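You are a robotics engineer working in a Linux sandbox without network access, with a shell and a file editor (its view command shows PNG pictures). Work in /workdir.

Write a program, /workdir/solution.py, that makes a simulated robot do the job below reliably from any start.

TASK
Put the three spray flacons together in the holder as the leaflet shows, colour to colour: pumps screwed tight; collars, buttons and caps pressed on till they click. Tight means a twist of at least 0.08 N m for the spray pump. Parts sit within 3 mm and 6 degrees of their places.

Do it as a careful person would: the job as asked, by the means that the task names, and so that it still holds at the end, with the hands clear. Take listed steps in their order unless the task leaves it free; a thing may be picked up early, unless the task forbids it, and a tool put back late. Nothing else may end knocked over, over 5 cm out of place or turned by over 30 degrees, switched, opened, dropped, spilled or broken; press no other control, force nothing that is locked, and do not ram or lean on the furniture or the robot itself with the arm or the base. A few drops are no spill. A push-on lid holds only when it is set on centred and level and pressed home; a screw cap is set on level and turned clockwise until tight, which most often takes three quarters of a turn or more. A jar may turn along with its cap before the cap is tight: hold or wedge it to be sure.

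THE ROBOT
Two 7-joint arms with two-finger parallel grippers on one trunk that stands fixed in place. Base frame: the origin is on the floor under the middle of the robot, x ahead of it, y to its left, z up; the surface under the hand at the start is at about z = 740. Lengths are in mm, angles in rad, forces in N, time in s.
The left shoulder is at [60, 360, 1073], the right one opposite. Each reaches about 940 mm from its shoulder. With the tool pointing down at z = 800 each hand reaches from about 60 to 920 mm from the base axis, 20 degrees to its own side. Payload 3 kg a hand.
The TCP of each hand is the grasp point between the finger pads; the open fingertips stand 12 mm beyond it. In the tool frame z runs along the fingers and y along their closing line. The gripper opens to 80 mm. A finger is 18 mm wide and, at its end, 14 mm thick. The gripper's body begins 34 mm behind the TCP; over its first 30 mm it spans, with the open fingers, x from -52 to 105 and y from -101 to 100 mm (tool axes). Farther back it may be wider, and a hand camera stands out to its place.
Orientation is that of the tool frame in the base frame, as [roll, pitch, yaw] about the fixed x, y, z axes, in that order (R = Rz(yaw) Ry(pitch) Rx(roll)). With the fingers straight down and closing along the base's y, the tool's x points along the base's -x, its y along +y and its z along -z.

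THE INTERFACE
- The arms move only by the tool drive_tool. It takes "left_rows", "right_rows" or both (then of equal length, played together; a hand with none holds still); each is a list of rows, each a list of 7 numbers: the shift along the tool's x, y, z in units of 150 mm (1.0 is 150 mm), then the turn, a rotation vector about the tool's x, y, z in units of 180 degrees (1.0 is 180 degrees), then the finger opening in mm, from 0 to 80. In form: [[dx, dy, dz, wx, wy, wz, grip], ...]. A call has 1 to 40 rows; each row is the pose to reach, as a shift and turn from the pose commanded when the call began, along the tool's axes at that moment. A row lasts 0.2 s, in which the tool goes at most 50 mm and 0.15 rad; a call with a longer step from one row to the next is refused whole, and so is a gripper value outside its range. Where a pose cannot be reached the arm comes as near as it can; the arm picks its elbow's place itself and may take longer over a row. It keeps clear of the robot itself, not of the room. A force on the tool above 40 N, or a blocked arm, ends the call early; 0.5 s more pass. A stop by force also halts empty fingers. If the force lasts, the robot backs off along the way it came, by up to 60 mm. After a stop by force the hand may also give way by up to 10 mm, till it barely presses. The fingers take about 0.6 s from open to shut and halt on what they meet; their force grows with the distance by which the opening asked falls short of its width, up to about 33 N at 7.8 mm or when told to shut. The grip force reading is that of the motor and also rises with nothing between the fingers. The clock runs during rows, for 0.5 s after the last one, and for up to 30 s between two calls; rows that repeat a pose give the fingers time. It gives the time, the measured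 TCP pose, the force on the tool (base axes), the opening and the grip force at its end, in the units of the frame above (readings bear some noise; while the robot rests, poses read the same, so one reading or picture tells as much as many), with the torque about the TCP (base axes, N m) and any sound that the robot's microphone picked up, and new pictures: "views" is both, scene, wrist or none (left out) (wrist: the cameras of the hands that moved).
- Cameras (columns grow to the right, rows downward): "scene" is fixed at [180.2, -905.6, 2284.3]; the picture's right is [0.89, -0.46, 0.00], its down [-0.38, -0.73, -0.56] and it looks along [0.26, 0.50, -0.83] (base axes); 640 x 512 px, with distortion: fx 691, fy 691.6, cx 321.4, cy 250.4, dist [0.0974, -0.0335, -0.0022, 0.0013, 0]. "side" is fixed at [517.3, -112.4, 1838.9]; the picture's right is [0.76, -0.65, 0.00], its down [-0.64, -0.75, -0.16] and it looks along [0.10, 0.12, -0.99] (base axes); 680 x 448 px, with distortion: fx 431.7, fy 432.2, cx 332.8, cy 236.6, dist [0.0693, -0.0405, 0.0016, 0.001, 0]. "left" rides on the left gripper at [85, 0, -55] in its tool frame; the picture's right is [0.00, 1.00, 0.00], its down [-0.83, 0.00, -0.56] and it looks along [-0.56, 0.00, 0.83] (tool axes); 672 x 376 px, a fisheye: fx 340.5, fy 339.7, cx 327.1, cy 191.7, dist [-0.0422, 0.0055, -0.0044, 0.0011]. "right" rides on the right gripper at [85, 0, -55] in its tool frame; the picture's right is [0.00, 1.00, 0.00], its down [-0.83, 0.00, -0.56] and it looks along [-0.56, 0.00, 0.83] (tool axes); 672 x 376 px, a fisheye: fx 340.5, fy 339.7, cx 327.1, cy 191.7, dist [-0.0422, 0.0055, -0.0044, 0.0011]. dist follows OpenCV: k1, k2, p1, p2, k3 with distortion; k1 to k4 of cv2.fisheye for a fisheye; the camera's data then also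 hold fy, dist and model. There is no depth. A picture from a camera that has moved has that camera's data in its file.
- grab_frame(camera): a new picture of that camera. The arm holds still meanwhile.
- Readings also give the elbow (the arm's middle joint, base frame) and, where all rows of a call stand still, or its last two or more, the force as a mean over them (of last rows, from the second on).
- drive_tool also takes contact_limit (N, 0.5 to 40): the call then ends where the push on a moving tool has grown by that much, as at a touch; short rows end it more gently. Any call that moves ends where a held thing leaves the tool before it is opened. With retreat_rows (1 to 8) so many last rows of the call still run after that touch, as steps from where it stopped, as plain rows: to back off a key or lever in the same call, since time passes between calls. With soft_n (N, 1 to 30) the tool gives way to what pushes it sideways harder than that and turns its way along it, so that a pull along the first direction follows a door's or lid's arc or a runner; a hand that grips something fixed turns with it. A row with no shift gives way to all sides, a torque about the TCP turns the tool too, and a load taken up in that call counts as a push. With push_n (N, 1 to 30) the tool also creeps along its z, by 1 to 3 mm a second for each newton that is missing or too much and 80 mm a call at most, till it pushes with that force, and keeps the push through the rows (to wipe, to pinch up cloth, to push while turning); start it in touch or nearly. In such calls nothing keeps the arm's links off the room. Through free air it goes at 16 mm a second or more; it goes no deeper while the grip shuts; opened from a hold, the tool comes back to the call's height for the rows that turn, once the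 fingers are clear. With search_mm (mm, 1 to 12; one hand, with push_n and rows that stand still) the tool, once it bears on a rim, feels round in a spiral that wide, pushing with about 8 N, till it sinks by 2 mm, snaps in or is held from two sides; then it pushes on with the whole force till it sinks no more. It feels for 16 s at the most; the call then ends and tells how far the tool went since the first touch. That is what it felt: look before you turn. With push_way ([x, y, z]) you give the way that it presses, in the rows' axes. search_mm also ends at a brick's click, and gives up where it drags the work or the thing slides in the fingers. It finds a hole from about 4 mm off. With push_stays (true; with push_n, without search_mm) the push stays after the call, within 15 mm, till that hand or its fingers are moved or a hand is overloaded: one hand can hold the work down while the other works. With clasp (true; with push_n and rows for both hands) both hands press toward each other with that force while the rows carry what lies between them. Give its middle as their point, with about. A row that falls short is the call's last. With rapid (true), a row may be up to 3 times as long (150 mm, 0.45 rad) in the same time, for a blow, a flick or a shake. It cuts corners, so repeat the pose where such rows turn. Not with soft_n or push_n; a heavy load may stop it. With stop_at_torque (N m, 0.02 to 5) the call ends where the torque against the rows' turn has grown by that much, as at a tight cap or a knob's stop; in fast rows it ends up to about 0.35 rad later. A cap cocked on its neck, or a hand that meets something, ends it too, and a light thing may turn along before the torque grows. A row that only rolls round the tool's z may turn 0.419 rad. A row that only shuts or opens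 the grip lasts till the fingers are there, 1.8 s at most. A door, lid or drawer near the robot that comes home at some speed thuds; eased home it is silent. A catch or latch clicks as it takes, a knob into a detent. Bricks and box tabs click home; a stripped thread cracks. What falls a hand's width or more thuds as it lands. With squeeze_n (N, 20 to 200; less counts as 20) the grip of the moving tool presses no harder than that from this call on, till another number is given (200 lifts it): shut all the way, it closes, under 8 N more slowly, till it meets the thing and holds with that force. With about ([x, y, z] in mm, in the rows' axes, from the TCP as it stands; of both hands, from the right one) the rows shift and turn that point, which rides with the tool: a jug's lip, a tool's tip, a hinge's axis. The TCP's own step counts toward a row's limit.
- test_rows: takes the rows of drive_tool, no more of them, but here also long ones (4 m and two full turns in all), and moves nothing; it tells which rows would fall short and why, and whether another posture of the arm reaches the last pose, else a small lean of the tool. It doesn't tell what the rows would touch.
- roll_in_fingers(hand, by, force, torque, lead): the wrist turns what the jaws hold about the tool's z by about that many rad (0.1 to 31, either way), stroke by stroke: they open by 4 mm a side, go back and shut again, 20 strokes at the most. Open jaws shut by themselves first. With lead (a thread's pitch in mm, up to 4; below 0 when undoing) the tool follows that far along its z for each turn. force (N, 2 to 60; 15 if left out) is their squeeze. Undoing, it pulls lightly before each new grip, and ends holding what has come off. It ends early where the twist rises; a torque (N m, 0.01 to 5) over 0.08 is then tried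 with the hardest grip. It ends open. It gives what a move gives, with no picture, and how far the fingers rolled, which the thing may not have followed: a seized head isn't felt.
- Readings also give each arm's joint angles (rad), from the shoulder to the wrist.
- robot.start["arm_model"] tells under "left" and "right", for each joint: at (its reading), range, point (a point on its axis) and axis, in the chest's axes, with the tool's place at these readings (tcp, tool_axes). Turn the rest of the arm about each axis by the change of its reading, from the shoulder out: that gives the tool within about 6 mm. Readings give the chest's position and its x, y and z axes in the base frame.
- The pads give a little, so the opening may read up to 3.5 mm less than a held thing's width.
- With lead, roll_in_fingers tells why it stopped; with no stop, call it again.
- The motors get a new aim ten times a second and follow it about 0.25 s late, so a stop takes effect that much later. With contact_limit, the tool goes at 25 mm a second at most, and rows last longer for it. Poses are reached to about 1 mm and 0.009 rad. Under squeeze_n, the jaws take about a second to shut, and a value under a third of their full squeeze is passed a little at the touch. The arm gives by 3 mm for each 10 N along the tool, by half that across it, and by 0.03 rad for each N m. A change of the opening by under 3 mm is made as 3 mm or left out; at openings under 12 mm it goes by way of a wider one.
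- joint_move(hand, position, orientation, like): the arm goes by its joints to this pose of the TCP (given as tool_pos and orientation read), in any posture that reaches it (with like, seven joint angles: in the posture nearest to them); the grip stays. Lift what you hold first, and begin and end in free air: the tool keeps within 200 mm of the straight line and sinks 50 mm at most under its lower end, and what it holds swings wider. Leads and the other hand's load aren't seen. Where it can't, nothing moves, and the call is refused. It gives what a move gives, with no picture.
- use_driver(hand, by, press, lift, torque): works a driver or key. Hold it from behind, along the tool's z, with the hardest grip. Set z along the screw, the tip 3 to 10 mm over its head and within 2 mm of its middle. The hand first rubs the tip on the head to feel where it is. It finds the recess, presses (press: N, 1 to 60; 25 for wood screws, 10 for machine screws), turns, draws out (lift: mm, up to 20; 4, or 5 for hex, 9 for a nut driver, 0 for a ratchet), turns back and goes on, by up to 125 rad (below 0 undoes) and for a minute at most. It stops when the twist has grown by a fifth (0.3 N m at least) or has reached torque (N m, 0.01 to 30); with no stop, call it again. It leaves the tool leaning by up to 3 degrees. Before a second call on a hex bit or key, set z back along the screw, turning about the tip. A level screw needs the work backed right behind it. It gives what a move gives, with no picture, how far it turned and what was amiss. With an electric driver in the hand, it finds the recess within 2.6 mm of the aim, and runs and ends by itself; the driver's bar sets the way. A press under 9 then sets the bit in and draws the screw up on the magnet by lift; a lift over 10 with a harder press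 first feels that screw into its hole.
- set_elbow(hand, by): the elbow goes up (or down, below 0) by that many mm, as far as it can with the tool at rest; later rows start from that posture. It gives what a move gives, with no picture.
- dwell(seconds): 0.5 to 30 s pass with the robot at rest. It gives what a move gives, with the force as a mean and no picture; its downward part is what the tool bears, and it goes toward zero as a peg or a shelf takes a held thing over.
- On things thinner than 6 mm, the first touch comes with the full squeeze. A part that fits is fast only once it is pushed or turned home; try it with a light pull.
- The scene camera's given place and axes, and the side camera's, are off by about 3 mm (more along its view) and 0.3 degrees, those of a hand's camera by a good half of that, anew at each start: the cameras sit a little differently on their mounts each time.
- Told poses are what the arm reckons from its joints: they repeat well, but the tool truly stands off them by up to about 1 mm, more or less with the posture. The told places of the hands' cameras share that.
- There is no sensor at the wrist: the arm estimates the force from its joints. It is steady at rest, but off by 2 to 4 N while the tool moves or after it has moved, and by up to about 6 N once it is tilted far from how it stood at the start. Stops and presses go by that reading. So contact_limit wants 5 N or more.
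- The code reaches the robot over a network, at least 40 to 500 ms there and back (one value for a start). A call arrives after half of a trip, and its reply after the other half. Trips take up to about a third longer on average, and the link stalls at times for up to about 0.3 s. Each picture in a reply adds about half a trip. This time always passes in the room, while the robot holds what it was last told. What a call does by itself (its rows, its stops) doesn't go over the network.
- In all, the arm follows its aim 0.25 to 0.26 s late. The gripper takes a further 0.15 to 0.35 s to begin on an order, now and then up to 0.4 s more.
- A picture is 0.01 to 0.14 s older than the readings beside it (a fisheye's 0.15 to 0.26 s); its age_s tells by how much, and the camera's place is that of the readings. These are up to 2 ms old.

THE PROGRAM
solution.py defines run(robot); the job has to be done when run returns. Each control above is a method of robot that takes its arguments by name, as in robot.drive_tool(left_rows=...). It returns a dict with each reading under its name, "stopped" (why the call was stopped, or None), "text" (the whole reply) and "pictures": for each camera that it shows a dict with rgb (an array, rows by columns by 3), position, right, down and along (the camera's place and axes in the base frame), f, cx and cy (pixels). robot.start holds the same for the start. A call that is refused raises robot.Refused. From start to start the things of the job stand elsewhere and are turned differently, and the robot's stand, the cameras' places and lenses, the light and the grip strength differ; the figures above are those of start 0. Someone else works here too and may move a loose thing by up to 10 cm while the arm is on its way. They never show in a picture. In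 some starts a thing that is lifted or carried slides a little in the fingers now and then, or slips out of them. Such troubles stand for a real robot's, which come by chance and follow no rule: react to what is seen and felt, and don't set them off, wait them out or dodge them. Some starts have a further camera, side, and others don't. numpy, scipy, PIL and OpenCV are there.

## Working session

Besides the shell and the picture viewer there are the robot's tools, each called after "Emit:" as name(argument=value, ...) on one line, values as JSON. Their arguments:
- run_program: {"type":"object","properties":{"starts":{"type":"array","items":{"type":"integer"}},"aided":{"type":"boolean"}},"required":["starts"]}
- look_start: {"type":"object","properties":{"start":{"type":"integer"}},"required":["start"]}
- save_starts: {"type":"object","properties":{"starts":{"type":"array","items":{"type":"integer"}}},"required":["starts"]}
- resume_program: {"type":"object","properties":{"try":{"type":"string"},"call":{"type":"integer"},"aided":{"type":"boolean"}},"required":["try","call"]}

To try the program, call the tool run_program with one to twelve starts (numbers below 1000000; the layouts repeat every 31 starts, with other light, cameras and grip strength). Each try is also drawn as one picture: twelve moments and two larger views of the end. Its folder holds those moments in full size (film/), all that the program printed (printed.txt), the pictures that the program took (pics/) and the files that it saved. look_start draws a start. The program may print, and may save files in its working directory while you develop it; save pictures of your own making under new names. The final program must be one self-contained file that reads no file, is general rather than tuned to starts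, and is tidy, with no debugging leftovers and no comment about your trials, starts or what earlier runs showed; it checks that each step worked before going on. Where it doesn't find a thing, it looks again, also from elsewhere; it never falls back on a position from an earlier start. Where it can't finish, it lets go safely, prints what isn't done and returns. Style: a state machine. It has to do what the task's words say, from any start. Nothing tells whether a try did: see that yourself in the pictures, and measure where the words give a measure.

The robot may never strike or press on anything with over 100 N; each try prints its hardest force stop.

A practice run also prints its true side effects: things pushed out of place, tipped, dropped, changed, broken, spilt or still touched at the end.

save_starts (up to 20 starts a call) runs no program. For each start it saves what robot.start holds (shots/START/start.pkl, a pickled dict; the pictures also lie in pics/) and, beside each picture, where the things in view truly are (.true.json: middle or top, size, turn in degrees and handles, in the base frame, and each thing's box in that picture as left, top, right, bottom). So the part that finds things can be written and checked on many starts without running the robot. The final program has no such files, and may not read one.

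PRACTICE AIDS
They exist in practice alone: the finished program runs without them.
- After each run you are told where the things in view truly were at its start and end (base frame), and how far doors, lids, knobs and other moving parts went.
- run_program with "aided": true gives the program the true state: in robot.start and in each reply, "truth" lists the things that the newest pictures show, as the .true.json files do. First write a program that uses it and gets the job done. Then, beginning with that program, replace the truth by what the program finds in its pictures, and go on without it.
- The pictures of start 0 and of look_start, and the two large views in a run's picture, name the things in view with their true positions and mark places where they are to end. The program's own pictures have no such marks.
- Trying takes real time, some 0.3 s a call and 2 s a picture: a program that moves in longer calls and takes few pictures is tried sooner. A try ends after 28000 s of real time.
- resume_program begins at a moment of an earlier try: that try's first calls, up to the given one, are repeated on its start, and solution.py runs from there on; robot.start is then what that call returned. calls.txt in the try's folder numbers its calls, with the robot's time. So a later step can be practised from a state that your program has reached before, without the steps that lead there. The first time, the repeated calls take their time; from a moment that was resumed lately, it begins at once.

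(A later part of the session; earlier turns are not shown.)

```bash
cd /workdir; ls; wc -l src/*.py; cat build.py; cat src/00_head.py src/10_geometry.py src/20_arm.py
```

```text
build.py
exp
pics
runs
shots
solution.py
src
start0
tmp
   22 src/00_head.py
   61 src/10_geometry.py
  143 src/20_arm.py
  149 src/30_things.py
  233 src/40_vision.py
  103 src/50_survey.py
  143 src/55_world.py
  262 src/60_planning.py
  373 src/70_job.py
 1489 total
import glob,sys
parts=[open(f).read().strip('\n') for f in sorted(glob.glob('/workdir/src/*.py'))+sys.argv[1:]]
open('/workdir/solution.py','w').write('\n\n\n'.join(parts)+'\n')
if len(sys.argv)==1: open('/workdir/tmp/sol.py','w').write('\n\n\n'.join(parts)+'\n')
"""Put three spray flacons together in their holder, in the leaflet's order.

Lengths are in mm and angles in rad. A tool pose is (x, y, z, yaw, tilt): the
jaws always close along a level line, yaw is the way the hand camera looks, and
a positive tilt lowers the camera's side of the hand.
"""
from collections import Counter
from dataclasses import dataclass, replace
from functools import cache
from itertools import product

import cv2
import numpy as np
from scipy.spatial.transform import Rotation

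DEG = np.pi / 180
UP = np.array([0.0, 0.0, 1.0])
TABLE = 740.0


class Trouble(Exception):
    """A step did not go as planned; the job looks again and goes on from there."""
# ---------------------------------------------------------------- geometry

def unit(v):
    return v / (np.linalg.norm(v, axis=-1, keepdims=True) + 1e-12)


def dot(a, b):
    return np.sum(a * b, axis=-1)


def wrap(angle, period=2 * np.pi):
    return (angle + period / 2) % period - period / 2


def heading(yaw):
    return np.stack([np.cos(yaw), np.sin(yaw), np.zeros_like(yaw, dtype=float)], -1)


def bearing(v):
    return np.arctan2(v[..., 1], v[..., 0])


def turn(rotvec):
    return Rotation.from_rotvec(rotvec).as_matrix()


def tool_axes(pose):
    """The tool's x, y and z as columns, for one pose or an array of them."""
    ahead, tilt = heading(pose[..., 3]), pose[..., 4:5]
    return np.stack([-ahead * np.cos(tilt) - UP * np.sin(tilt),
                     np.cross(UP, ahead),
                     ahead * np.sin(tilt) - UP * np.cos(tilt)], -1)


def tool_pose(place, axes):
    """The pose that comes nearest to a tool frame, for one frame or an array of them."""
    yaw = bearing(axes[..., 1]) - np.pi / 2
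    tilt = np.arctan2(dot(axes[..., 2], heading(yaw)), -axes[..., 2, 2])
    return np.concatenate([place, np.stack([yaw, tilt], -1)], -1)


def shifted(pose, shift):
    return pose + shift @ np.eye(3, 5)


def between(a, b, step=10.0, angle=4 * DEG):
    """Poses from a to b, both included."""
    n = max(np.linalg.norm(b[:3] - a[:3]) / step, np.abs(b[3:] - a[3:]).max() / angle, 1)
    return np.linspace(a, b, int(np.ceil(n)) + 1)


def densely(waypoints):
    return np.vstack([waypoints[:1]] + [between(a, b)[1:] for a, b in zip(waypoints, waypoints[1:])])


def grid(xs, ys, zs):
    return np.stack(np.meshgrid(xs, ys, zs, indexing='ij'), -1).reshape(-1, 3).astype(float)


def ring(radius, z, count=32):
    return radius * heading(np.arange(count) * 2 * np.pi / count) + z * UP
# ---------------------------------------------------------------- arms

UPPER_ARM, FOREARM, FOREARM_BEND = 326.6, 392.8, 12.1 * DEG
WRIST_OFFSET, TOOL_LENGTH = 88.0, 207.0
MAX_STRETCH = 709.0                 # shoulder to wrist, a little short of a straight arm
ROLL_MIDDLE, ROLL_PLAY = 45 * DEG, 150 * DEG
CAMERA = np.array([85.0, 0.0, -55.0])
OPEN = 80.0
PARK, PARK_JOINTS = np.array([400.0, 490.0, 1060.0]), [-0.36, -0.45, 0.0, 2.55, 0.0, 1.05, -0.36]


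class Arm:
    """One arm: what it can reach, and its moves."""

    def __init__(self, robot, name):
        self.robot, self.name = robot, name
        self.side = 1 if name == 'left' else -1
        self.shoulder = np.add(robot.start['chest position'], robot.start['arm_model'][name]['point'][1])
        self.opening, self.parked, self.eye = OPEN, False, None
        self.read(robot.start)

    def read(self, reply):
        name = self.name
        self.place = np.array(reply[name + '_tool_pos'], float)
        self.axes = Rotation.from_euler('xyz', reply[name + '_orientation']).as_matrix()
        self.force = np.array(reply[name + '_wrist_force'], float)
        self.width = reply[name + '_grip_width']
        self.joints = np.array(reply[name + '_joint angles'], float)
        self.heard = str(reply.get('heard', ''))
        self.stopped = reply['stopped']

    @property
    def pose(self):
        return tool_pose(self.place, self.axes)

    def posture(self, poses):
        """The wrist's place, its bend and sway, and the hand's roll, with the elbow up."""
        axes = tool_axes(poses)
        along = axes[..., 2]
        flange = poses[..., :3] - TOOL_LENGTH * along - self.shoulder
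        lead = heading(bearing(flange))
        for _ in range(4):
            wrist = flange - WRIST_OFFSET * lead
            span, out = np.linalg.norm(wrist, axis=-1), heading(bearing(wrist))
            inner = np.arccos(np.minimum((FOREARM ** 2 + span ** 2 - UPPER_ARM ** 2) / (2 * FOREARM * span), 1))
            pitch = (np.arcsin(wrist[..., 2] / span) - inner - FOREARM_BEND)[..., None]
            forearm = out * np.cos(pitch) + UP * np.sin(pitch)
            lead = unit(forearm - dot(forearm, along)[..., None] * along)
        sway = np.arctan2(dot(along, np.cross(UP, out)), dot(along, out * np.sin(pitch) - UP * np.cos(pitch)))
        roll = np.arctan2(-dot(lead, axes[..., 1]), -dot(lead, axes[..., 0]))
        middle = -self.side * ROLL_MIDDLE
        return wrist + self.shoulder, np.arccos(dot(forearm, along)), sway, wrap(roll - middle) + middle

    def strain(self, poses):
        """How awkward the poses are: near 0 if easy, infinite if out of reach."""
        wrist, bend, sway, roll = self.posture(poses)
        span = np.linalg.norm(wrist - self.shoulder, axis=-1)
        roll = np.abs(roll + self.side * ROLL_MIDDLE)
        strain = (np.maximum(span - 675, 0) / 25) ** 2 + (np.maximum(0.6 - bend, 0) / 0.3) ** 2 \
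            + (sway / (70 * DEG)) ** 2 + (np.maximum(roll - 70 * DEG, 0) / (90 * DEG)) ** 2
        fine = (span < MAX_STRETCH) & (bend > 0.2) & (np.abs(sway) < 75 * DEG) & (roll < ROLL_PLAY)
        return np.where(fine, strain, np.inf)

    def drawn_in(self, poses, span=MAX_STRETCH - 2):
        """The poses, moved toward the shoulder as far as is needed to reach them."""
        for _ in range(3):
            wrist = self.posture(poses)[0] - self.shoulder
            excess = np.maximum(np.linalg.norm(wrist, axis=-1, keepdims=True) - span, 0)
            poses = shifted(poses, -excess * heading(bearing(wrist)))
        return poses

    def unwound(self, goal):
        """The goal with the yaw that the last joint can turn to from where it is."""
        now = self.pose
        swing = wrap(bearing(goal[:3] - self.shoulder) - bearing(now[:3] - self.shoulder))
        expected = now[3] + swing + self.posture(goal)[3] - self.side * self.joints[6]
        return np.r_[goal[:3], expected + wrap(goal[3] - expected), goal[4]]

    def drive(self, rows, **options):
        self.parked = False
        self.read(self.robot.drive_tool(**{self.name + '_rows': rows}, **options))

    def rows(self, poses):
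        shifts = (poses[:, :3] - self.place) @ self.axes / 150
        turns = Rotation.from_matrix(self.axes.T @ tool_axes(poses)).as_rotvec() / np.pi
        return np.c_[shifts, turns, np.full(len(poses), self.opening)].tolist()

    def follow(self, waypoints, step=42.0, **options):
        """Go through the waypoints, gently at both ends. True if nothing stopped the hand."""
        path = densely(np.vstack([self.pose, waypoints]))
        moves = np.diff(path, axis=0)
        effort = np.r_[0, np.cumsum(np.maximum(np.linalg.norm(moves[:, :3], axis=1) / step,
                                               np.linalg.norm(moves[:, 3:], axis=1) / 0.13) + 1e-9)]
        easing = [0.3, 0.7] if effort[-1] > 0.4 else []
        strides = np.array(easing + [1.0] * max(int(np.ceil(effort[-1])) - 1, 1) + easing[::-1])
        marks = np.cumsum(strides) / strides.sum() * effort[-1]
        poses = np.stack([np.interp(marks, effort, column) for column in path.T], -1)
        for stretch in np.array_split(poses, int(np.ceil(len(poses) / 22))):
            self.drive(self.rows(np.vstack([stretch, stretch[-1]])), **options)
            if self.stopped:
                return False
        return True

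    def miss(self, goal):
        return np.linalg.norm(goal[:3] - self.place), np.abs(wrap(goal[3:] - self.pose[3:])).max()

    def move(self, goal, step=42.0, within=3.0, **options):
        """A straight move, corrected until the tool is that near the goal. True if nothing stopped the hand."""
        for _ in range(4):
            yaw = self.pose[3]
            if not self.follow([np.r_[goal[:3], yaw + wrap(goal[3] - yaw), goal[4]]], step, **options):
                return False
            distance, angle = self.miss(goal)
            if distance < within and angle < within / 60:
                break
        if distance > 3.0 or angle > 0.05:
            raise Trouble(f'the {self.name} hand did not get where it was sent')
        return True

    def grip(self, opening, **options):
        self.opening = float(np.clip(opening, 0, OPEN))
        self.drive([[0.0] * 6 + [self.opening]], **options)

    def push(self, force, rows=10, **options):
        """Bear straight down with that force."""
        self.drive([[0.0] * 6 + [self.opening]] * rows, push_n=force, push_way=(-UP @ self.axes).tolist(), **options)

    def rise(self, height):
        """Straight up, drawing in where the arm is too short for that."""
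        if self.place[2] < height - 3:
            return self.follow(self.drawn_in(between(self.pose, shifted(self.pose, (height - self.place[2]) * UP))[1:]))

    def park(self):
        """Fold away high on the arm's own side, in a known posture."""
        if not self.parked:
            self.rise(PARK[2] - 60)
            self.read(self.robot.joint_move(hand=self.name, position=(PARK * [1, self.side, 1]).tolist(),
                                            orientation=[np.pi, 0.0, np.pi], like=PARK_JOINTS))
            self.parked = not self.stopped

    def shot(self, load=()):
        picture = self.robot.grab_frame(camera=self.name)['pictures'][self.name]
        return Shot(picture, self.place, self.axes, self.width, load)
```

```bash
cd /workdir; cat src/30_things.py src/40_vision.py
```

```text
# ---------------------------------------------------------------- things

@dataclass(eq=False)
class Solid:
    """A box or an upright cylinder in a thing's own frame."""
    size: tuple
    middle: tuple = (0, 0, 0)
    round: bool = False
    paint: str = ''                 # what its outline is told by: a colour, 'own' or '' for none
    bevel: float = 0.0

    def __post_init__(self):
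        self.half, self.middle = np.array(self.size) / 2, np.array(self.middle, float)
        if self.round:
            radius, height = self.half[0], self.half[2]
            cuts = [(self.bevel, 0), (0, self.bevel)] if self.bevel else [(0, 0)]
            corners = [ring(radius - a, end * (height - b)) for a, b in cuts for end in (-1, 1)]
        else:
            cuts = self.bevel * (1 - np.eye(3)) if self.bevel else [0]
            corners = [grid(*[(-h, h) for h in self.half - cut]) for cut in cuts]
        self.corners = np.vstack(corners) + self.middle


def box(x, y, low, high, at=(0, 0), **options):
    return Solid((x, y, high - low), (*at, (low + high) / 2), **options)


def cylinder(width, low, high, **options):
    return box(width, width, low, high, round=True, **options)


@dataclass(eq=False)
class Thing:
    name: str
    colour: str
    solids: list
    centre: np.ndarray
    axes: np.ndarray
    score: float = 0.0              # how well the last pictures bore its outline out, from 0 to 1
    certainty: float = 0.0          # the evidence that its open end is where its axes say

    def __str__(self):
        return f'{self.colour} {self.name}'

    @property
    def axis(self):
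        return self.axes[:, 2]

    def placed(self, points):
        return self.centre + points @ self.axes.T

    def local(self, points):
        return (points - self.centre) @ self.axes

    def corners(self):
        return self.placed(np.vstack([solid.corners for solid in self.solids]))


def solids_of(things):
    return [(thing, solid) for thing in things for solid in thing.solids]


@dataclass
class Kind:
    """A kind of part. Its z is up as it is mounted; its origin is the middle of the first solid, the one gripped."""
    colour: str                     # '' if it has the colour of its pocket
    solids: list
    seat: float                     # the height of that middle when the part is home
    entry: float                    # how far above that it meets the rim that it has to pass
    perch: float = 0.0              # how far above that it rests until it is pressed or screwed home
    mouth: float = 0.0              # how wide the opening at its lower end is
    push: float = 0.0               # the force with which it is pressed


COLOURS = ('red', 'green', 'blue')
KINDS = {       # in the leaflet's order
    'flacon': Kind('', [box(46, 30, -32, 32, paint='own', bevel=2), cylinder(14, 32, 43, paint='own')],
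                   seat=778, entry=20),
    'pump': Kind('white', [cylinder(19.6, -6.5, 6.5, paint='own', bevel=0.6), cylinder(10, 6.5, 9.5, paint='own'),
                           cylinder(4, 9.5, 16.5, paint='own'), cylinder(7, -19, -6.5),
                           cylinder(3, -61.5, -19, paint='own')],
                 seat=818, entry=9.5, perch=5.5),
    'collar': Kind('gold', [cylinder(23.8, -8, 8, paint='own', bevel=0.5)],
                   seat=818, entry=14, perch=3, mouth=20, push=28),
    'button': Kind('black', [cylinder(12.6, -6.75, 6.75, paint='own', bevel=0.5)],
                   seat=836, entry=5, perch=2, mouth=7, push=13),
    'cap': Kind('', [cylinder(30.2, -19, 19, paint='own', bevel=0.8)],
                seat=829, entry=16, perch=3, mouth=25, push=24),
}
PITCH = 3.0

POCKETS = {colour: (x, 5.0) for colour, x in zip(COLOURS, (-75.0, 0.0, 75.0))}
PATCHES = {colour: box(40, 15, 26, 26, at=(x, -23.5), paint=colour) for colour, (x, _) in POCKETS.items()}
HOLDER = [box(230, 72, 0, 26, paint='white'), *PATCHES.values()]
TRAY = [box(280, 260, 0, 6), *(box(280, 4.5, 0, 9.5, at=(0, y)) for y in (-128, 128)),
        *(box(4.5, 260, 0, 9.5, at=(x, 0)) for x in (-138, 138))]
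RACK, RACK_HOLES = [box(190, 32, 0, 66)], (-70.0, 0.0, 70.0)
LEAFLET = [box(290 - 2 * x, 430, 0, (x + 10) / np.tan(25 * DEG), at=(145, 0)) for x in range(0, 136, 10)]

OPEN_PADS = [box(14.6, 10.8, -6.4, 10.4, at=(0, side * 44.85), paint='own') for side in (-1, 1)]
FINGER_FLANKS = grid(np.arange(-5, 6), (-56, -55, -54, 54, 55, 56), [-13])
PALM = box(64, 204, -100, -34)
HAND_BODY = [PALM, box(24, 100, -100, -38, at=(-42, 0)), box(74, 44, -85, -46, at=(67, 0)),
             box(164, 164, -140, -105), box(110, 110, -250, -140)]


def fingers(opening):
    """Their solids in the tool's frame."""
    return [box(width, thickness, low, high, at=(0, side * (opening / 2 + out + thickness / 2)))
            for width, thickness, out, low, high in ((18, 15, -0.5, -7, 12), (20, 18, 7, -16, -5), (22, 16, 12, -34, -14))
            for side in (-1, 1)]


def colour_of(name, pocket):
    return KINDS[name].colour or pocket


def part(name, colour, centre, axes):
    return Thing(name, colour, KINDS[name].solids, np.array(centre, float), axes)


def standing(name, colour, solids, x, y, yaw):
    """Something that has its origin on the table."""
    return Thing(name, colour, solids, np.array([x, y, TABLE]), turn(yaw * UP))


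def attitudes(name):
    """The ways in which a part may stand (first) and lie, each as its axes at several yaws."""
    side = turn([0, (99 if name == 'pump' else 90) * DEG, 0])
    yaws = turn(np.arange(0, 360, 40)[:, None] * DEG * UP)
    if name == 'flacon':
        return [yaws, yaws @ side, yaws @ side @ turn(90 * DEG * UP)]
    return [yaws[:1], yaws @ side]


def resting(name, colour, x, y, axes, support):
    """A part that rests with its gripped solid on something of that height."""
    return part(name, colour, [x, y, support - (KINDS[name].solids[0].corners @ axes[2]).min()], axes)


def squared(thing):
    """The part without the slight lean that a fit leaves; a round one with its y level."""
    if abs(thing.axis[2]) > np.cos(9 * DEG):
        axes = turn(bearing(thing.axes[:, 0]) * UP)
        return replace(thing, axes=axes * [1, np.sign(thing.axis[2]), np.sign(thing.axis[2])])
    if thing.solids[0].round:
        level = unit(np.cross(UP, thing.axis))
        return replace(thing, axes=np.c_[np.cross(level, thing.axis), level, thing.axis])
    return thing
# ---------------------------------------------------------------- pictures

class View:
    """A hand camera's picture, with the camera's place and what of the hand is in the way."""

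    def __init__(self, picture, origin, axes, gains=1.0, screens=()):
        self.origin, self.axes, self.screens = origin, axes, screens
        self.focal = np.array([picture['f'], picture['fy']])
        self.middle = np.array([picture['cx'], picture['cy']])
        self.lens = np.r_[picture['dist'][:4][::-1], 1.0]
        self.rgb = (picture['rgb'] * gains).astype(np.float32)
        self.size = np.array(self.rgb.shape[1::-1])
        self.fields = {}

    def pixels(self, points):
        local = (points - self.origin) @ self.axes
        aside = np.linalg.norm(local[..., :2], axis=-1, keepdims=True) + 1e-9
        angle = np.minimum(np.arctan2(aside, local[..., 2:]), 1.4)
        return self.middle + self.focal * local[..., :2] / aside * angle * np.polyval(self.lens, angle ** 2)

    def frames(self, pixels, margin=3):
        inside = np.all((pixels > margin) & (pixels < self.size - 1 - margin), axis=-1)
        return inside & (np.linalg.norm(pixels - self.middle, axis=-1) < 335 - margin)

    def field(self, colour):
        """An image that is higher on things of that colour than round them, by 1 where it is plain."""
        if colour not in self.fields:
            smooth = cv2.GaussianBlur(self.rgb, (0, 0), 0.8)
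            total = smooth.sum(-1) + 12
            r, g, b = np.moveaxis(smooth, -1, 0) / total
            if colour == 'black':
                image = -np.log(total) / 0.4
            elif colour == 'white':
                image = np.log(total) / 0.3 - (np.maximum(np.maximum(r, g), b) - np.minimum(np.minimum(r, g), b)) / 0.2
            elif colour == 'grey':
                image = np.clip((0.032 - g + (r + b) / 2) / 0.03, 0, 1)
            else:
                excess = {'red': r - np.maximum(g, b) - np.maximum(g - b, 0), 'green': g - np.maximum(r, b),
                          'blue': b - np.maximum(r, g), 'gold': np.minimum(r, g) - b - 0.04}[colour]
                image = np.clip((excess - 0.045) / 0.06, 0, 1)
            self.fields[colour] = image
        return self.fields[colour]

    def shows(self, points, things=(), margin=3):
        return self.frames(self.pixels(points), margin) & ~Screens([*things, *self.screens]).cut(self.origin, points)

    def brightness(self, points):
        return np.log(np.median(sample(self.rgb, self.pixels(points)[None]).sum(-1)) + 10)

    def outline(self, thing, solid, spacing=4.0):
        """Points round the silhouette of one of a thing's solids, and their outward normals in the picture."""
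        corners = thing.placed(solid.corners)
        nearest = solid.middle + np.clip(thing.local(self.origin) - solid.middle, -solid.half, solid.half)
        rays, toward = unit(corners - self.origin), unit(thing.placed(nearest) - self.origin)
        across = unit(np.cross(self.axes[:, 1], toward))
        flat = rays @ np.c_[across, np.cross(toward, across)] / np.maximum(rays @ toward, 1e-3)[:, None]
        hull = cv2.convexHull(np.float32(1000 * flat), returnPoints=False)[:, 0]
        hull = np.r_[hull, hull[0]]
        run = np.r_[0, np.cumsum(np.linalg.norm(np.diff(rays[hull], axis=0), axis=1))] * self.focal[0] + 1e-9
        count = int(np.clip(run[-1] / spacing, 20, 140))
        marks = (np.arange(count) + 0.5) * run[-1] / count + np.array([[0.0], [-0.7], [0.7]])
        points = np.stack([np.interp(marks % run[-1], run, column) for column in corners[hull].T], -1)
        before, after = self.pixels(points[1:])
        return points[0], unit(after - before)[:, ::-1] * [1, -1]

    def unhidden(self, things):
        """An image that is 1 where neither the hand nor these things cover the picture."""
        mask = np.zeros(self.rgb.shape[:2], np.uint8)
        for thing, solid in solids_of([*self.screens, *things]):
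            cv2.fillPoly(mask, [np.int32(np.round(self.pixels(self.outline(thing, solid)[0])))], 1)
        return np.float32(1 - cv2.dilate(mask, np.ones((5, 5), np.uint8)))

    def edges(self, pixels, normals, colour, reach):
        """How far out along each normal the colour ends, and how plainly."""
        steps = np.arange(-reach - 2, reach + 2.01, 0.5)
        spots = pixels[:, None] + steps[:, None] * normals[:, None]
        beside = normals[:, None, ::-1] * [1, -1]
        rgb = sum(sample(self.rgb, spots + side * beside) for side in (-1, 0, 1))
        slope = np.linalg.norm(rgb[:, 6:-2] - rgb[:, 2:-6], axis=-1)
        level = sample(self.field(colour), spots)
        contrast = np.clip(level[:, :-8] - level[:, 8:], 0, 1)
        steps, each = steps[4:-4], np.arange(len(pixels))
        merit = np.sqrt(slope) * contrast * np.exp(-0.5 * (steps / reach) ** 2)
        best = np.clip(merit.argmax(1), 1, len(steps) - 2)
        for _ in range(2):
            best = np.clip(best + slope[each[:, None], best[:, None] + [-1, 0, 1]].argmax(1) - 1, 1, len(steps) - 2)
        low, peak, high = (slope[each, best + k] for k in (-1, 0, 1))
        nudge = np.clip((high - low) / np.maximum(2 * peak - low - high, 1e-3) / 2, -1, 1)
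        return steps[best] + nudge / 2, contrast[each, best]


def sample(image, pixels):
    pixels = np.float32(pixels)
    return cv2.remap(image, pixels[..., 0], pixels[..., 1], cv2.INTER_LINEAR, borderMode=cv2.BORDER_REPLICATE)


class Screens:
    """The solids of some things, set out for asking which lines of sight they cut."""

    def __init__(self, things):
        pairs = solids_of(things)
        self.middles = np.reshape([thing.placed(solid.middle) for thing, solid in pairs], (-1, 3))
        self.axes = np.reshape([thing.axes for thing, _ in pairs], (-1, 3, 3))
        self.halves = np.reshape([solid.half for _, solid in pairs], (-1, 1, 3))
        self.round = np.array([solid.round for _, solid in pairs], bool)[:, None]

    def cut(self, origin, points, beyond=-1.5):
        """Whether a solid lies on the line from the origin to each point, or that far beyond it."""
        start = (origin - self.middles)[:, None] @ self.axes
        way = unit(points - origin) @ self.axes + 1e-9
        ends = np.sort(np.stack([(side * self.halves - start) / way for side in (-1, 1)]), axis=0)
        enter, leave = ends[0].max(-1), ends[1].min(-1)
        slope = dot(way[..., :2], way[..., :2])
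        nearest = -dot(start[..., :2], way[..., :2]) / slope
        slack = nearest ** 2 - (dot(start[..., :2], start[..., :2]) - self.halves[..., 0] ** 2) / slope
        chord = np.sign(slack) * np.sqrt(np.abs(slack))
        enter = np.where(self.round, np.maximum(enter, nearest - chord), enter)
        leave = np.where(self.round, np.minimum(leave, nearest + chord), leave)
        return np.any((enter < leave) & (leave > 0) & (enter < np.linalg.norm(points - origin, axis=1) + beyond), axis=0)


def outline_gaps(thing, view, screens, reach):
    """Along the thing's visible outline: the points, px per mm across it, the gaps to the edges seen, their weights."""
    found, itself = [np.zeros((0, 8))], Screens([thing])
    for solid in thing.solids:
        if not solid.paint:
            continue
        points, normals = view.outline(thing, solid)
        pixels = view.pixels(points)
        beyond = [[-np.inf if other is solid else np.inf if other.paint == solid.paint else -1.5] for other in thing.solids]
        seen = view.frames(pixels) & ~screens.cut(view.origin, points) & ~itself.cut(view.origin, points, beyond)
        if seen.any():
            points, normals, pixels = points[seen], normals[seen], pixels[seen]
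            gaps, weights = view.edges(pixels, normals, thing.colour if solid.paint == 'own' else solid.paint, reach)
            rates = dot(view.pixels(points[:, None] + np.eye(3) / 10) - pixels[:, None], normals[:, None]) * 10
            found.append(np.c_[points, rates, gaps, weights])
    return np.vstack(found)


def fitted(thing, views, play, others=(), reaches=(8, 4, 2, 2), frame=np.eye(3)):
    """The thing, shifted and turned until its outline lies on the edges in the views.

    play tells how far off it may be: three shifts and three turns, in the axes of frame.
    """
    screens = [Screens([*others, *view.screens]) for view in views]
    play, total = np.array(play, float), np.zeros(6)
    for reach in reaches:
        found = np.vstack([outline_gaps(thing, view, screen, reach) for view, screen in zip(views, screens)])
        if len(found) < 8:
            return replace(thing, score=0.0)
        points, rates, gaps, weights = found[:, :3], found[:, 3:6], found[:, 6], found[:, 7]
        effect = np.c_[rates @ frame, np.cross(points - thing.centre, rates) @ frame] * play
        step = np.zeros(6)
        for tolerance in reach * np.array([0.8, 0.5, 0.35, 0.3]):
            trust = weights / (1 + ((gaps - effect @ step) / tolerance) ** 2) ** 2 / tolerance ** 2 / 4
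            step = np.linalg.solve(effect.T * trust @ effect + np.eye(6), effect.T * trust @ gaps - total)
        total += step
        thing = replace(thing, centre=thing.centre + frame @ (step * play)[:3],
                        axes=turn(frame @ (step * play)[3:]) @ thing.axes)
    return replace(thing, score=np.mean(weights * np.exp(-((gaps - effect @ step) / 1.5) ** 2)))


def measured_in_hand(held, views):
    """A held part, in the tool's frame, as the hand's camera shows it. The pads let it slide and turn between them."""
    seen = fitted(held, views, [1.0, 0.3, 1.0, 0.005, 0.04, 0.005], reaches=(6, 3, 2, 2))
    if seen.score < 0.6:
        guesses = [replace(held, centre=held.centre + shift, axes=turn([0, lean, 0]) @ held.axes)
                   for shift in grid((-4, 0, 4), [0], (0, 5)) for lean in (-0.25, 0, 0.25)]
        slid = [fitted(guess, views[:1], [3, 0.3, 3, 0.005, 0.15, 0.005], reaches=(12, 6, 3, 2)) for guess in guesses]
        slid = fitted(max(slid, key=lambda thing: thing.score), views, [2, 0.3, 2, 0.005, 0.1, 0.005], reaches=(3, 2, 2))
        seen = slid if slid.score > seen.score + 0.1 else seen
    if seen.score < 0.25:
        raise Trouble(f'the {held} does not lie in the fingers as it should')
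    return seen


def mouth_evidence(thing, views, others):
    """Above 0 if the views show the part's dark open end where its axes say, below 0 if at the other end."""
    mouth, (radius, _, half) = KINDS[thing.name].mouth / 2, thing.solids[0].half
    evidence = 0.0
    for view, end in product(views, (-1, 1)):
        sight = thing.local(view.origin) - end * half * UP
        facing, rim = end * unit(sight)[2], thing.placed(ring((radius + mouth) / 2, end * half))
        if mouth and facing > 0.3 and view.shows(rim, others).all():
            inside = view.brightness(thing.placed(np.vstack([ring(share * mouth, end * half) for share in (0.6, 0.8)])))
            depth = view.brightness(rim) - inside - 0.2
            if abs(thing.axis[2]) < 0.7:
                side = ring(radius, 0.0)
                depth = (depth + view.brightness(thing.placed(side[side @ sight > 0])) - inside - 1.2) / 2
            evidence -= end * np.clip(depth, -0.5, 0.5) * (facing - 0.25) * (150 / np.linalg.norm(sight)) ** 2
    return evidence


@dataclass
class Shot:
    """A picture as it came, and the hand's readings at the time."""
    picture: dict
    place: np.ndarray
    axes: np.ndarray
    width: float
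    load: tuple = ()

    def camera_axes(self):
        """In the tool's frame."""
        return self.axes.T @ np.array([self.picture[key] for key in ('right', 'down', 'along')]).T


class Eye:
    """A hand camera. Its true seat and its colour cast are found from the open fingers in its pictures."""

    def __init__(self, shots):
        self.offset = np.mean([shot.picture['position'] - shot.place - shot.axes @ CAMERA for shot in shots], axis=0)
        told = Rotation.from_matrix([shot.camera_axes() for shot in shots]).mean().as_matrix()
        views = [View(shot.picture, CAMERA, told) for shot in shots]
        pads = Thing('pads', 'black', OPEN_PADS, np.zeros(3), np.eye(3))
        pads = fitted(pads, views, [3, 3, 3, 0.003, 0.003, 0.003], reaches=(16, 10, 6, 3, 2))
        if pads.score < 0.3:
            raise Trouble('a hand camera does not show its fingers')
        self.origin, self.twist, self.axes = pads.local(CAMERA), pads.axes.T, pads.axes.T @ told
        flanks = pads.placed(FINGER_FLANKS)
        grey = np.median([sample(view.rgb, view.pixels(flanks)[None]) for view in views], axis=(0, 1, 2))
        self.gains = grey.mean() / grey

    def view(self, shot):
        """The shot in the base frame."""
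        hand = Thing('hand', '', [*fingers(shot.width), PALM], shot.place, shot.axes)
        origin = shot.picture['position'] - self.offset + shot.axes @ (self.origin - CAMERA)
        return View(shot.picture, origin, shot.axes @ self.twist @ shot.camera_axes(), self.gains, [hand, *shot.load])

    def close_view(self, shot):
        """The shot in the tool's frame, for what the hand holds."""
        hand = Thing('hand', '', [*fingers(shot.width), PALM], np.zeros(3), np.eye(3))
        return View(shot.picture, self.origin, self.axes, self.gains, [hand])
```

```bash
cd /workdir; cat src/50_survey.py src/55_world.py
```

```text
# ---------------------------------------------------------------- finding things

CELL = 2.5
MAP_X, MAP_Y = np.arange(380, 1120, CELL), np.arange(-760, 760, CELL)


class Overhead:
    """Maps of the table from above, each the mean over several views of one colour at one height."""

    def __init__(self, views):
        self.views, self.pixels = views, {}

    def map(self, colour, height, hidden=(), blank=None):
        if height not in self.pixels:
            points = grid(MAP_X, MAP_Y, [height]).reshape(len(MAP_X), len(MAP_Y), 3)
            self.pixels[height] = [(np.float32(pixels), view.frames(pixels))
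                                   for view in self.views for pixels in [view.pixels(points)]]
        total, count = 0, 0
        for view, (pixels, framed) in zip(self.views, self.pixels[height]):
            seen = framed * sample(view.unhidden(hidden), pixels)
            total, count = total + seen * sample(view.field(colour), pixels), count + seen
        mean = total / (count + 1e-6)
        return np.float32(np.where(count > 1.5, mean, np.median(mean[count > 1.5]) if blank is None else blank))


def footprints(things, shape, corner, cell, margin=0.0):
    """A map of how high the things reach over the table, each widened by the margin."""
    heights = np.zeros(shape, np.float32)
    blocks = [thing.placed(solid.corners) for thing, solid in solids_of(things)]
    for block in sorted(blocks, key=lambda block: block[:, 2].max()):
        hull = cv2.convexHull(np.int32((block[:, :2] - corner)[:, ::-1] / cell * 16))
        top = float(block[:, 2].max() - TABLE)
        cv2.fillConvexPoly(heights, hull, top, shift=4)
        if margin:
            cv2.polylines(heights, [hull], True, top, int(round(2 * margin / cell)), shift=4)
    return heights


def covered(things, margin=0.0):
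    return footprints(things, (len(MAP_X), len(MAP_Y)), (MAP_X[0], MAP_Y[0]), CELL, margin) > 0


def peaks(image, count, apart):
    """The highest points of a map, some way apart, as (x, y, value)."""
    image, found = image.copy(), []
    for _ in range(count):
        i, j = np.unravel_index(image.argmax(), image.shape)
        found.append((MAP_X[i], MAP_Y[j], image[i, j]))
        cv2.circle(image, (int(j), int(i)), int(apart / CELL), float(image.min()), -1)
    return found


def best_matches(layers, yaws, count=1):
    """The best places for a pattern, as (x, y, yaw, value).

    A layer is a map and some solids: the map should be high under them and low round them.
    """
    totals = np.zeros((len(yaws), len(MAP_X), len(MAP_Y)), np.float32)
    for total, yaw in zip(totals, yaws):
        for image, solids in layers:
            pattern = standing('', '', solids, 0, 0, yaw)
            half = int(np.abs(pattern.corners()[:, :2]).max() / CELL) + 8
            inside, near = (footprints([pattern], (2 * half + 1,) * 2, -half * CELL, CELL, margin) > 0 for margin in (0, 15))
            near &= ~inside
            total += cv2.filter2D(image, -1, inside / inside.sum() - near / near.sum()) / len(layers)
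    return [(x, y, yaws[totals[:, MAP_X == x, MAP_Y == y].argmax()], value) for x, y, value in peaks(totals.max(0), count, 200)]


def nearest(views, point, count=4):
    """The views that show a point best."""
    ranges = [np.linalg.norm(view.origin - point) + 1e3 * ~view.shows(point[None], margin=12)[0] for view in views]
    return [views[k] for k in np.argsort(ranges)[:count]]


def find_furniture(overhead):
    """What stays put (the leaflet, the trays and, last, the rack), and a map of where parts may lie."""
    grey = overhead.map('grey', TABLE + 6, blank=0.5)
    green = cv2.morphologyEx(np.uint8(grey < 0.3), cv2.MORPH_OPEN, np.ones((5, 5), np.uint8))
    rim = cv2.convexHull(max(cv2.findContours(green, cv2.RETR_EXTERNAL, cv2.CHAIN_APPROX_SIMPLE)[0], key=cv2.contourArea))
    table = cv2.fillConvexPoly(np.zeros_like(green), rim, 1) > 0

    front = cv2.filter2D(grey * table, -1, np.r_[-np.ones(8), 0, np.ones(8)][:, None] / 8)
    (x, y, yaw, value), = best_matches([(np.maximum(front, 0), [box(10, 424, 0, 1)])], np.arange(-40, 41, 2) * DEG)
    if value < 0.3:
        raise Trouble('the leaflet is not to be seen')
    leaflet = standing('leaflet', '', LEAFLET, x, y, yaw)
    table = (cv2.erode(np.uint8(table), np.ones((3, 3), np.uint8)) > 0) & ~covered([leaflet])

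    trays = []
    for x, y, yaw, value in best_matches([(grey * table, TRAY)], np.arange(-90, 90, 5) * DEG, 2):
        if value > 0.4:
            tray = standing('tray', 'grey', [box(280, 260, 0, 9, paint='own')], x, y, yaw)
            trays.append(replace(fitted(tray, overhead.views, [5, 5, 0, 0, 0, 0.05]), solids=TRAY))
    heads = blobs(overhead.map('white', TABLE + 75), 20) * covered(trays)
    holes = [box(10, 10, 0, 1, at=(x, 0)) for x in RACK_HOLES]
    (x, y, yaw, value), = best_matches([(heads, holes)], np.arange(0, 180, 2) * DEG)
    if value < 0.15:
        raise Trouble('the rack of pumps is not to be seen')
    return [leaflet, *trays, standing('rack', '', RACK, x, y, yaw)], table


def blobs(image, size):
    return cv2.GaussianBlur(image, (0, 0), size / 4 / CELL) - cv2.GaussianBlur(image, (0, 0), size / CELL)
# ---------------------------------------------------------------- what is known of the table

MAP_HEIGHTS = {'flacon': (66, 30), 'pump': (14,), 'collar': (13,), 'button': (10,), 'cap': (20,)}
PLAINLY, BARELY = 0.5, 0.36         # scores from which a thing counts as seen


class World:
    """The furniture, the holder with what is mounted in it, and the loose parts."""

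    def __init__(self):
        self.furniture, self.table, self.holder = [], None, None
        self.mounted = {pocket: [] for pocket in COLOURS}
        self.loose = []

    def pocket(self, pocket):
        """The point on the table under its middle."""
        return self.holder.placed(np.r_[POCKETS[pocket], 0])

    def stack(self, pocket):
        """What is mounted in one pocket, as one thing with its origin on the table."""
        solids = [replace(solid, middle=solid.middle + (KINDS[name].seat - TABLE) * UP,
                          paint=solid.paint and colour_of(name, pocket))
                  for name in self.mounted[pocket] for solid in KINDS[name].solids if solid.middle[2] >= 0]
        return Thing('stack', pocket, solids, self.pocket(pocket), self.holder.axes)

    def next_part(self, pocket, base=None):
        """The part that a pocket takes next, in its place there."""
        name, base = list(KINDS)[len(self.mounted[pocket])], base or self.stack(pocket)
        return part(name, colour_of(name, pocket), base.centre + (KINDS[name].seat - TABLE) * UP, base.axes)

    def fixed(self):
        return [*self.furniture, self.holder, *map(self.stack, COLOURS)] if self.holder else self.furniture

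    def things(self, without=None):
        return [*self.fixed(), *(thing for thing in self.loose if thing is not without)]

    def support(self, x, y):
        """The height of whatever a loose part would rest on there."""
        return TABLE + float(footprints(self.fixed(), (1, 1), (x, y), 1.0)[0, 0])

    def missing(self):
        """The parts, as (name, colour), that are neither mounted nor known to lie anywhere."""
        due = [(name, colour_of(name, pocket)) for name in KINDS for pocket in COLOURS if name not in self.mounted[pocket]]
        for thing in self.loose:
            due.remove((thing.name, thing.colour))
        return due

    def swap(self, old, new=None):
        self.loose = [thing for thing in self.loose if thing is not old] + [new] * bool(new)

    def fit_holder(self, holder, views, play=5.0):
        """The holder, placed by its own outline and by the flacons in it."""
        flacons = [replace(solid, middle=solid.middle + np.r_[POCKETS[pocket], 0])
                   for pocket in COLOURS if self.mounted[pocket] for solid in self.stack(pocket).solids[:1]]
        whole = fitted(replace(holder, solids=HOLDER + flacons), views, [play, play, 1, 0, 0, play / 100], self.loose)
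        return replace(whole, solids=HOLDER)

    def find_holder(self, overhead):
        guesses = [self.fit_holder(self.holder, nearest(overhead.views, self.holder.centre))] if self.holder else []
        if not guesses or guesses[0].score < PLAINLY:
            layers = [(overhead.map(pocket, TABLE + 68), [box(46, 30, 0, 1, at=POCKETS[pocket])]) if self.mounted[pocket]
                      else (overhead.map(pocket, TABLE + 26), [PATCHES[pocket]]) for pocket in COLOURS]
            layers = [(image * self.table, solids) for image, solids in layers]
            for x, y, yaw, _ in best_matches(layers, np.arange(0, 360, 5) * DEG, 2):
                guess = standing('holder', '', HOLDER, x, y, yaw)
                guesses.append(self.fit_holder(guess, nearest(overhead.views, guess.centre)))
        best = max(guesses, key=lambda guess: guess.score)
        if best.score < BARELY:
            raise Trouble('the holder is not to be seen')
        self.holder = best

    def fit_part(self, guess, views, known=None, play=4.0, reaches=(6, 3, 2)):
        """The part fitted to the views, and turned end for end if they say so."""
        others = self.things(known)
        thing = fitted(guess, views, [play, play, play, 0.06, 0.06, 0.25], others, reaches)
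        before = known.certainty * np.round(known.axis @ thing.axis) if known else 0.0
        evidence = before + mouth_evidence(thing, views, others)
        return replace(thing, axes=thing.axes * [1, -1, -1] if evidence < 0 else thing.axes, certainty=abs(evidence))

    def find_part(self, name, colour, x, y, views, known=None):
        """The part, in whichever attitude best explains what the views show near a place."""
        support = self.support(x, y)
        views, others = nearest(views, np.array([x, y, support + 10])), self.things(known)
        guesses = []
        for turns in attitudes(name):
            rough = [fitted(resting(name, colour, x, y, axes, support), views[:3], [5, 5, 2, 0, 0, 0.25], others, (7, 3))
                     for axes in turns]
            guesses.append(max(rough, key=lambda guess: guess.score))
        return max((self.fit_part(guess, views, known, 2.0) for guess in guesses), key=lambda thing: thing.score)

    def find_again(self, known, views):
        """A known part, measured anew; None if it is no longer there."""
        best = self.fit_part(known, views, known, reaches=(10, 6, 3, 2, 2))
        if best.score < 0.6 or known.name == 'button':
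            other = self.find_part(known.name, known.colour, *known.centre[:2], views, known)
            best = max(best, other, key=lambda thing: thing.score)
        return squared(best) if best.score > BARELY else None

    def likely_places(self, name, colour):
        """Such a part in the rack or on a stack, where the maps would not show it."""
        places = [self.next_part(pocket) for pocket in COLOURS if len(self.mounted[pocket]) < len(KINDS)]
        places = [replace(place, centre=place.centre + KINDS[name].perch * UP) for place in places
                  if (place.name, place.colour) == (name, colour)]
        rack = self.furniture[-1]
        holes = [rack.placed(np.array([x, 0, RACK[0].size[2]])) for x in RACK_HOLES if name == 'pump']
        return places + [resting(name, colour, x, y, np.eye(3), z) for x, y, z in holes]

    def candidates(self, name, colour, overhead):
        for place in self.likely_places(name, colour):
            yield self.fit_part(place, nearest(overhead.views, place.centre), play=3.0)
        alike = [thing for thing in self.things() if thing.colour == colour or thing.name == 'holder']
        size = min(KINDS[name].solids[0].size[:2])
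        for height in MAP_HEIGHTS[name]:
            for x, y, _ in peaks(blobs(overhead.map(colour, TABLE + height, alike), size) * self.table, 5, max(size, 15)):
                yield self.find_part(name, colour, x, y, overhead.views)

    def find_missing(self, overhead):
        for sought in dict.fromkeys(self.missing()):
            def take(thing):
                apart = all(np.linalg.norm(thing.centre - other.centre) > 10 for other in self.loose)
                if apart and sought in self.missing():
                    self.loose.append(squared(thing))

            doubtful = []
            for thing in self.candidates(*sought, overhead):
                if thing.score > PLAINLY:
                    take(thing)
                elif thing.score > BARELY:
                    doubtful.append(thing)
                if sought not in self.missing():
                    break
            for thing in sorted(doubtful, key=lambda thing: -thing.score):
                take(thing)

    def update(self, views):
        """Bring everything up to date from views of the whole table."""
        overhead = Overhead(views)
        if not self.furniture:
            self.furniture, self.table = find_furniture(overhead)
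        self.find_holder(overhead)
        again = [self.fit_part(thing, nearest(views, thing.centre), thing, 2.0) for thing in self.loose]
        self.loose = [squared(thing) for thing in again if thing.score > PLAINLY]
        self.find_missing(overhead)
```

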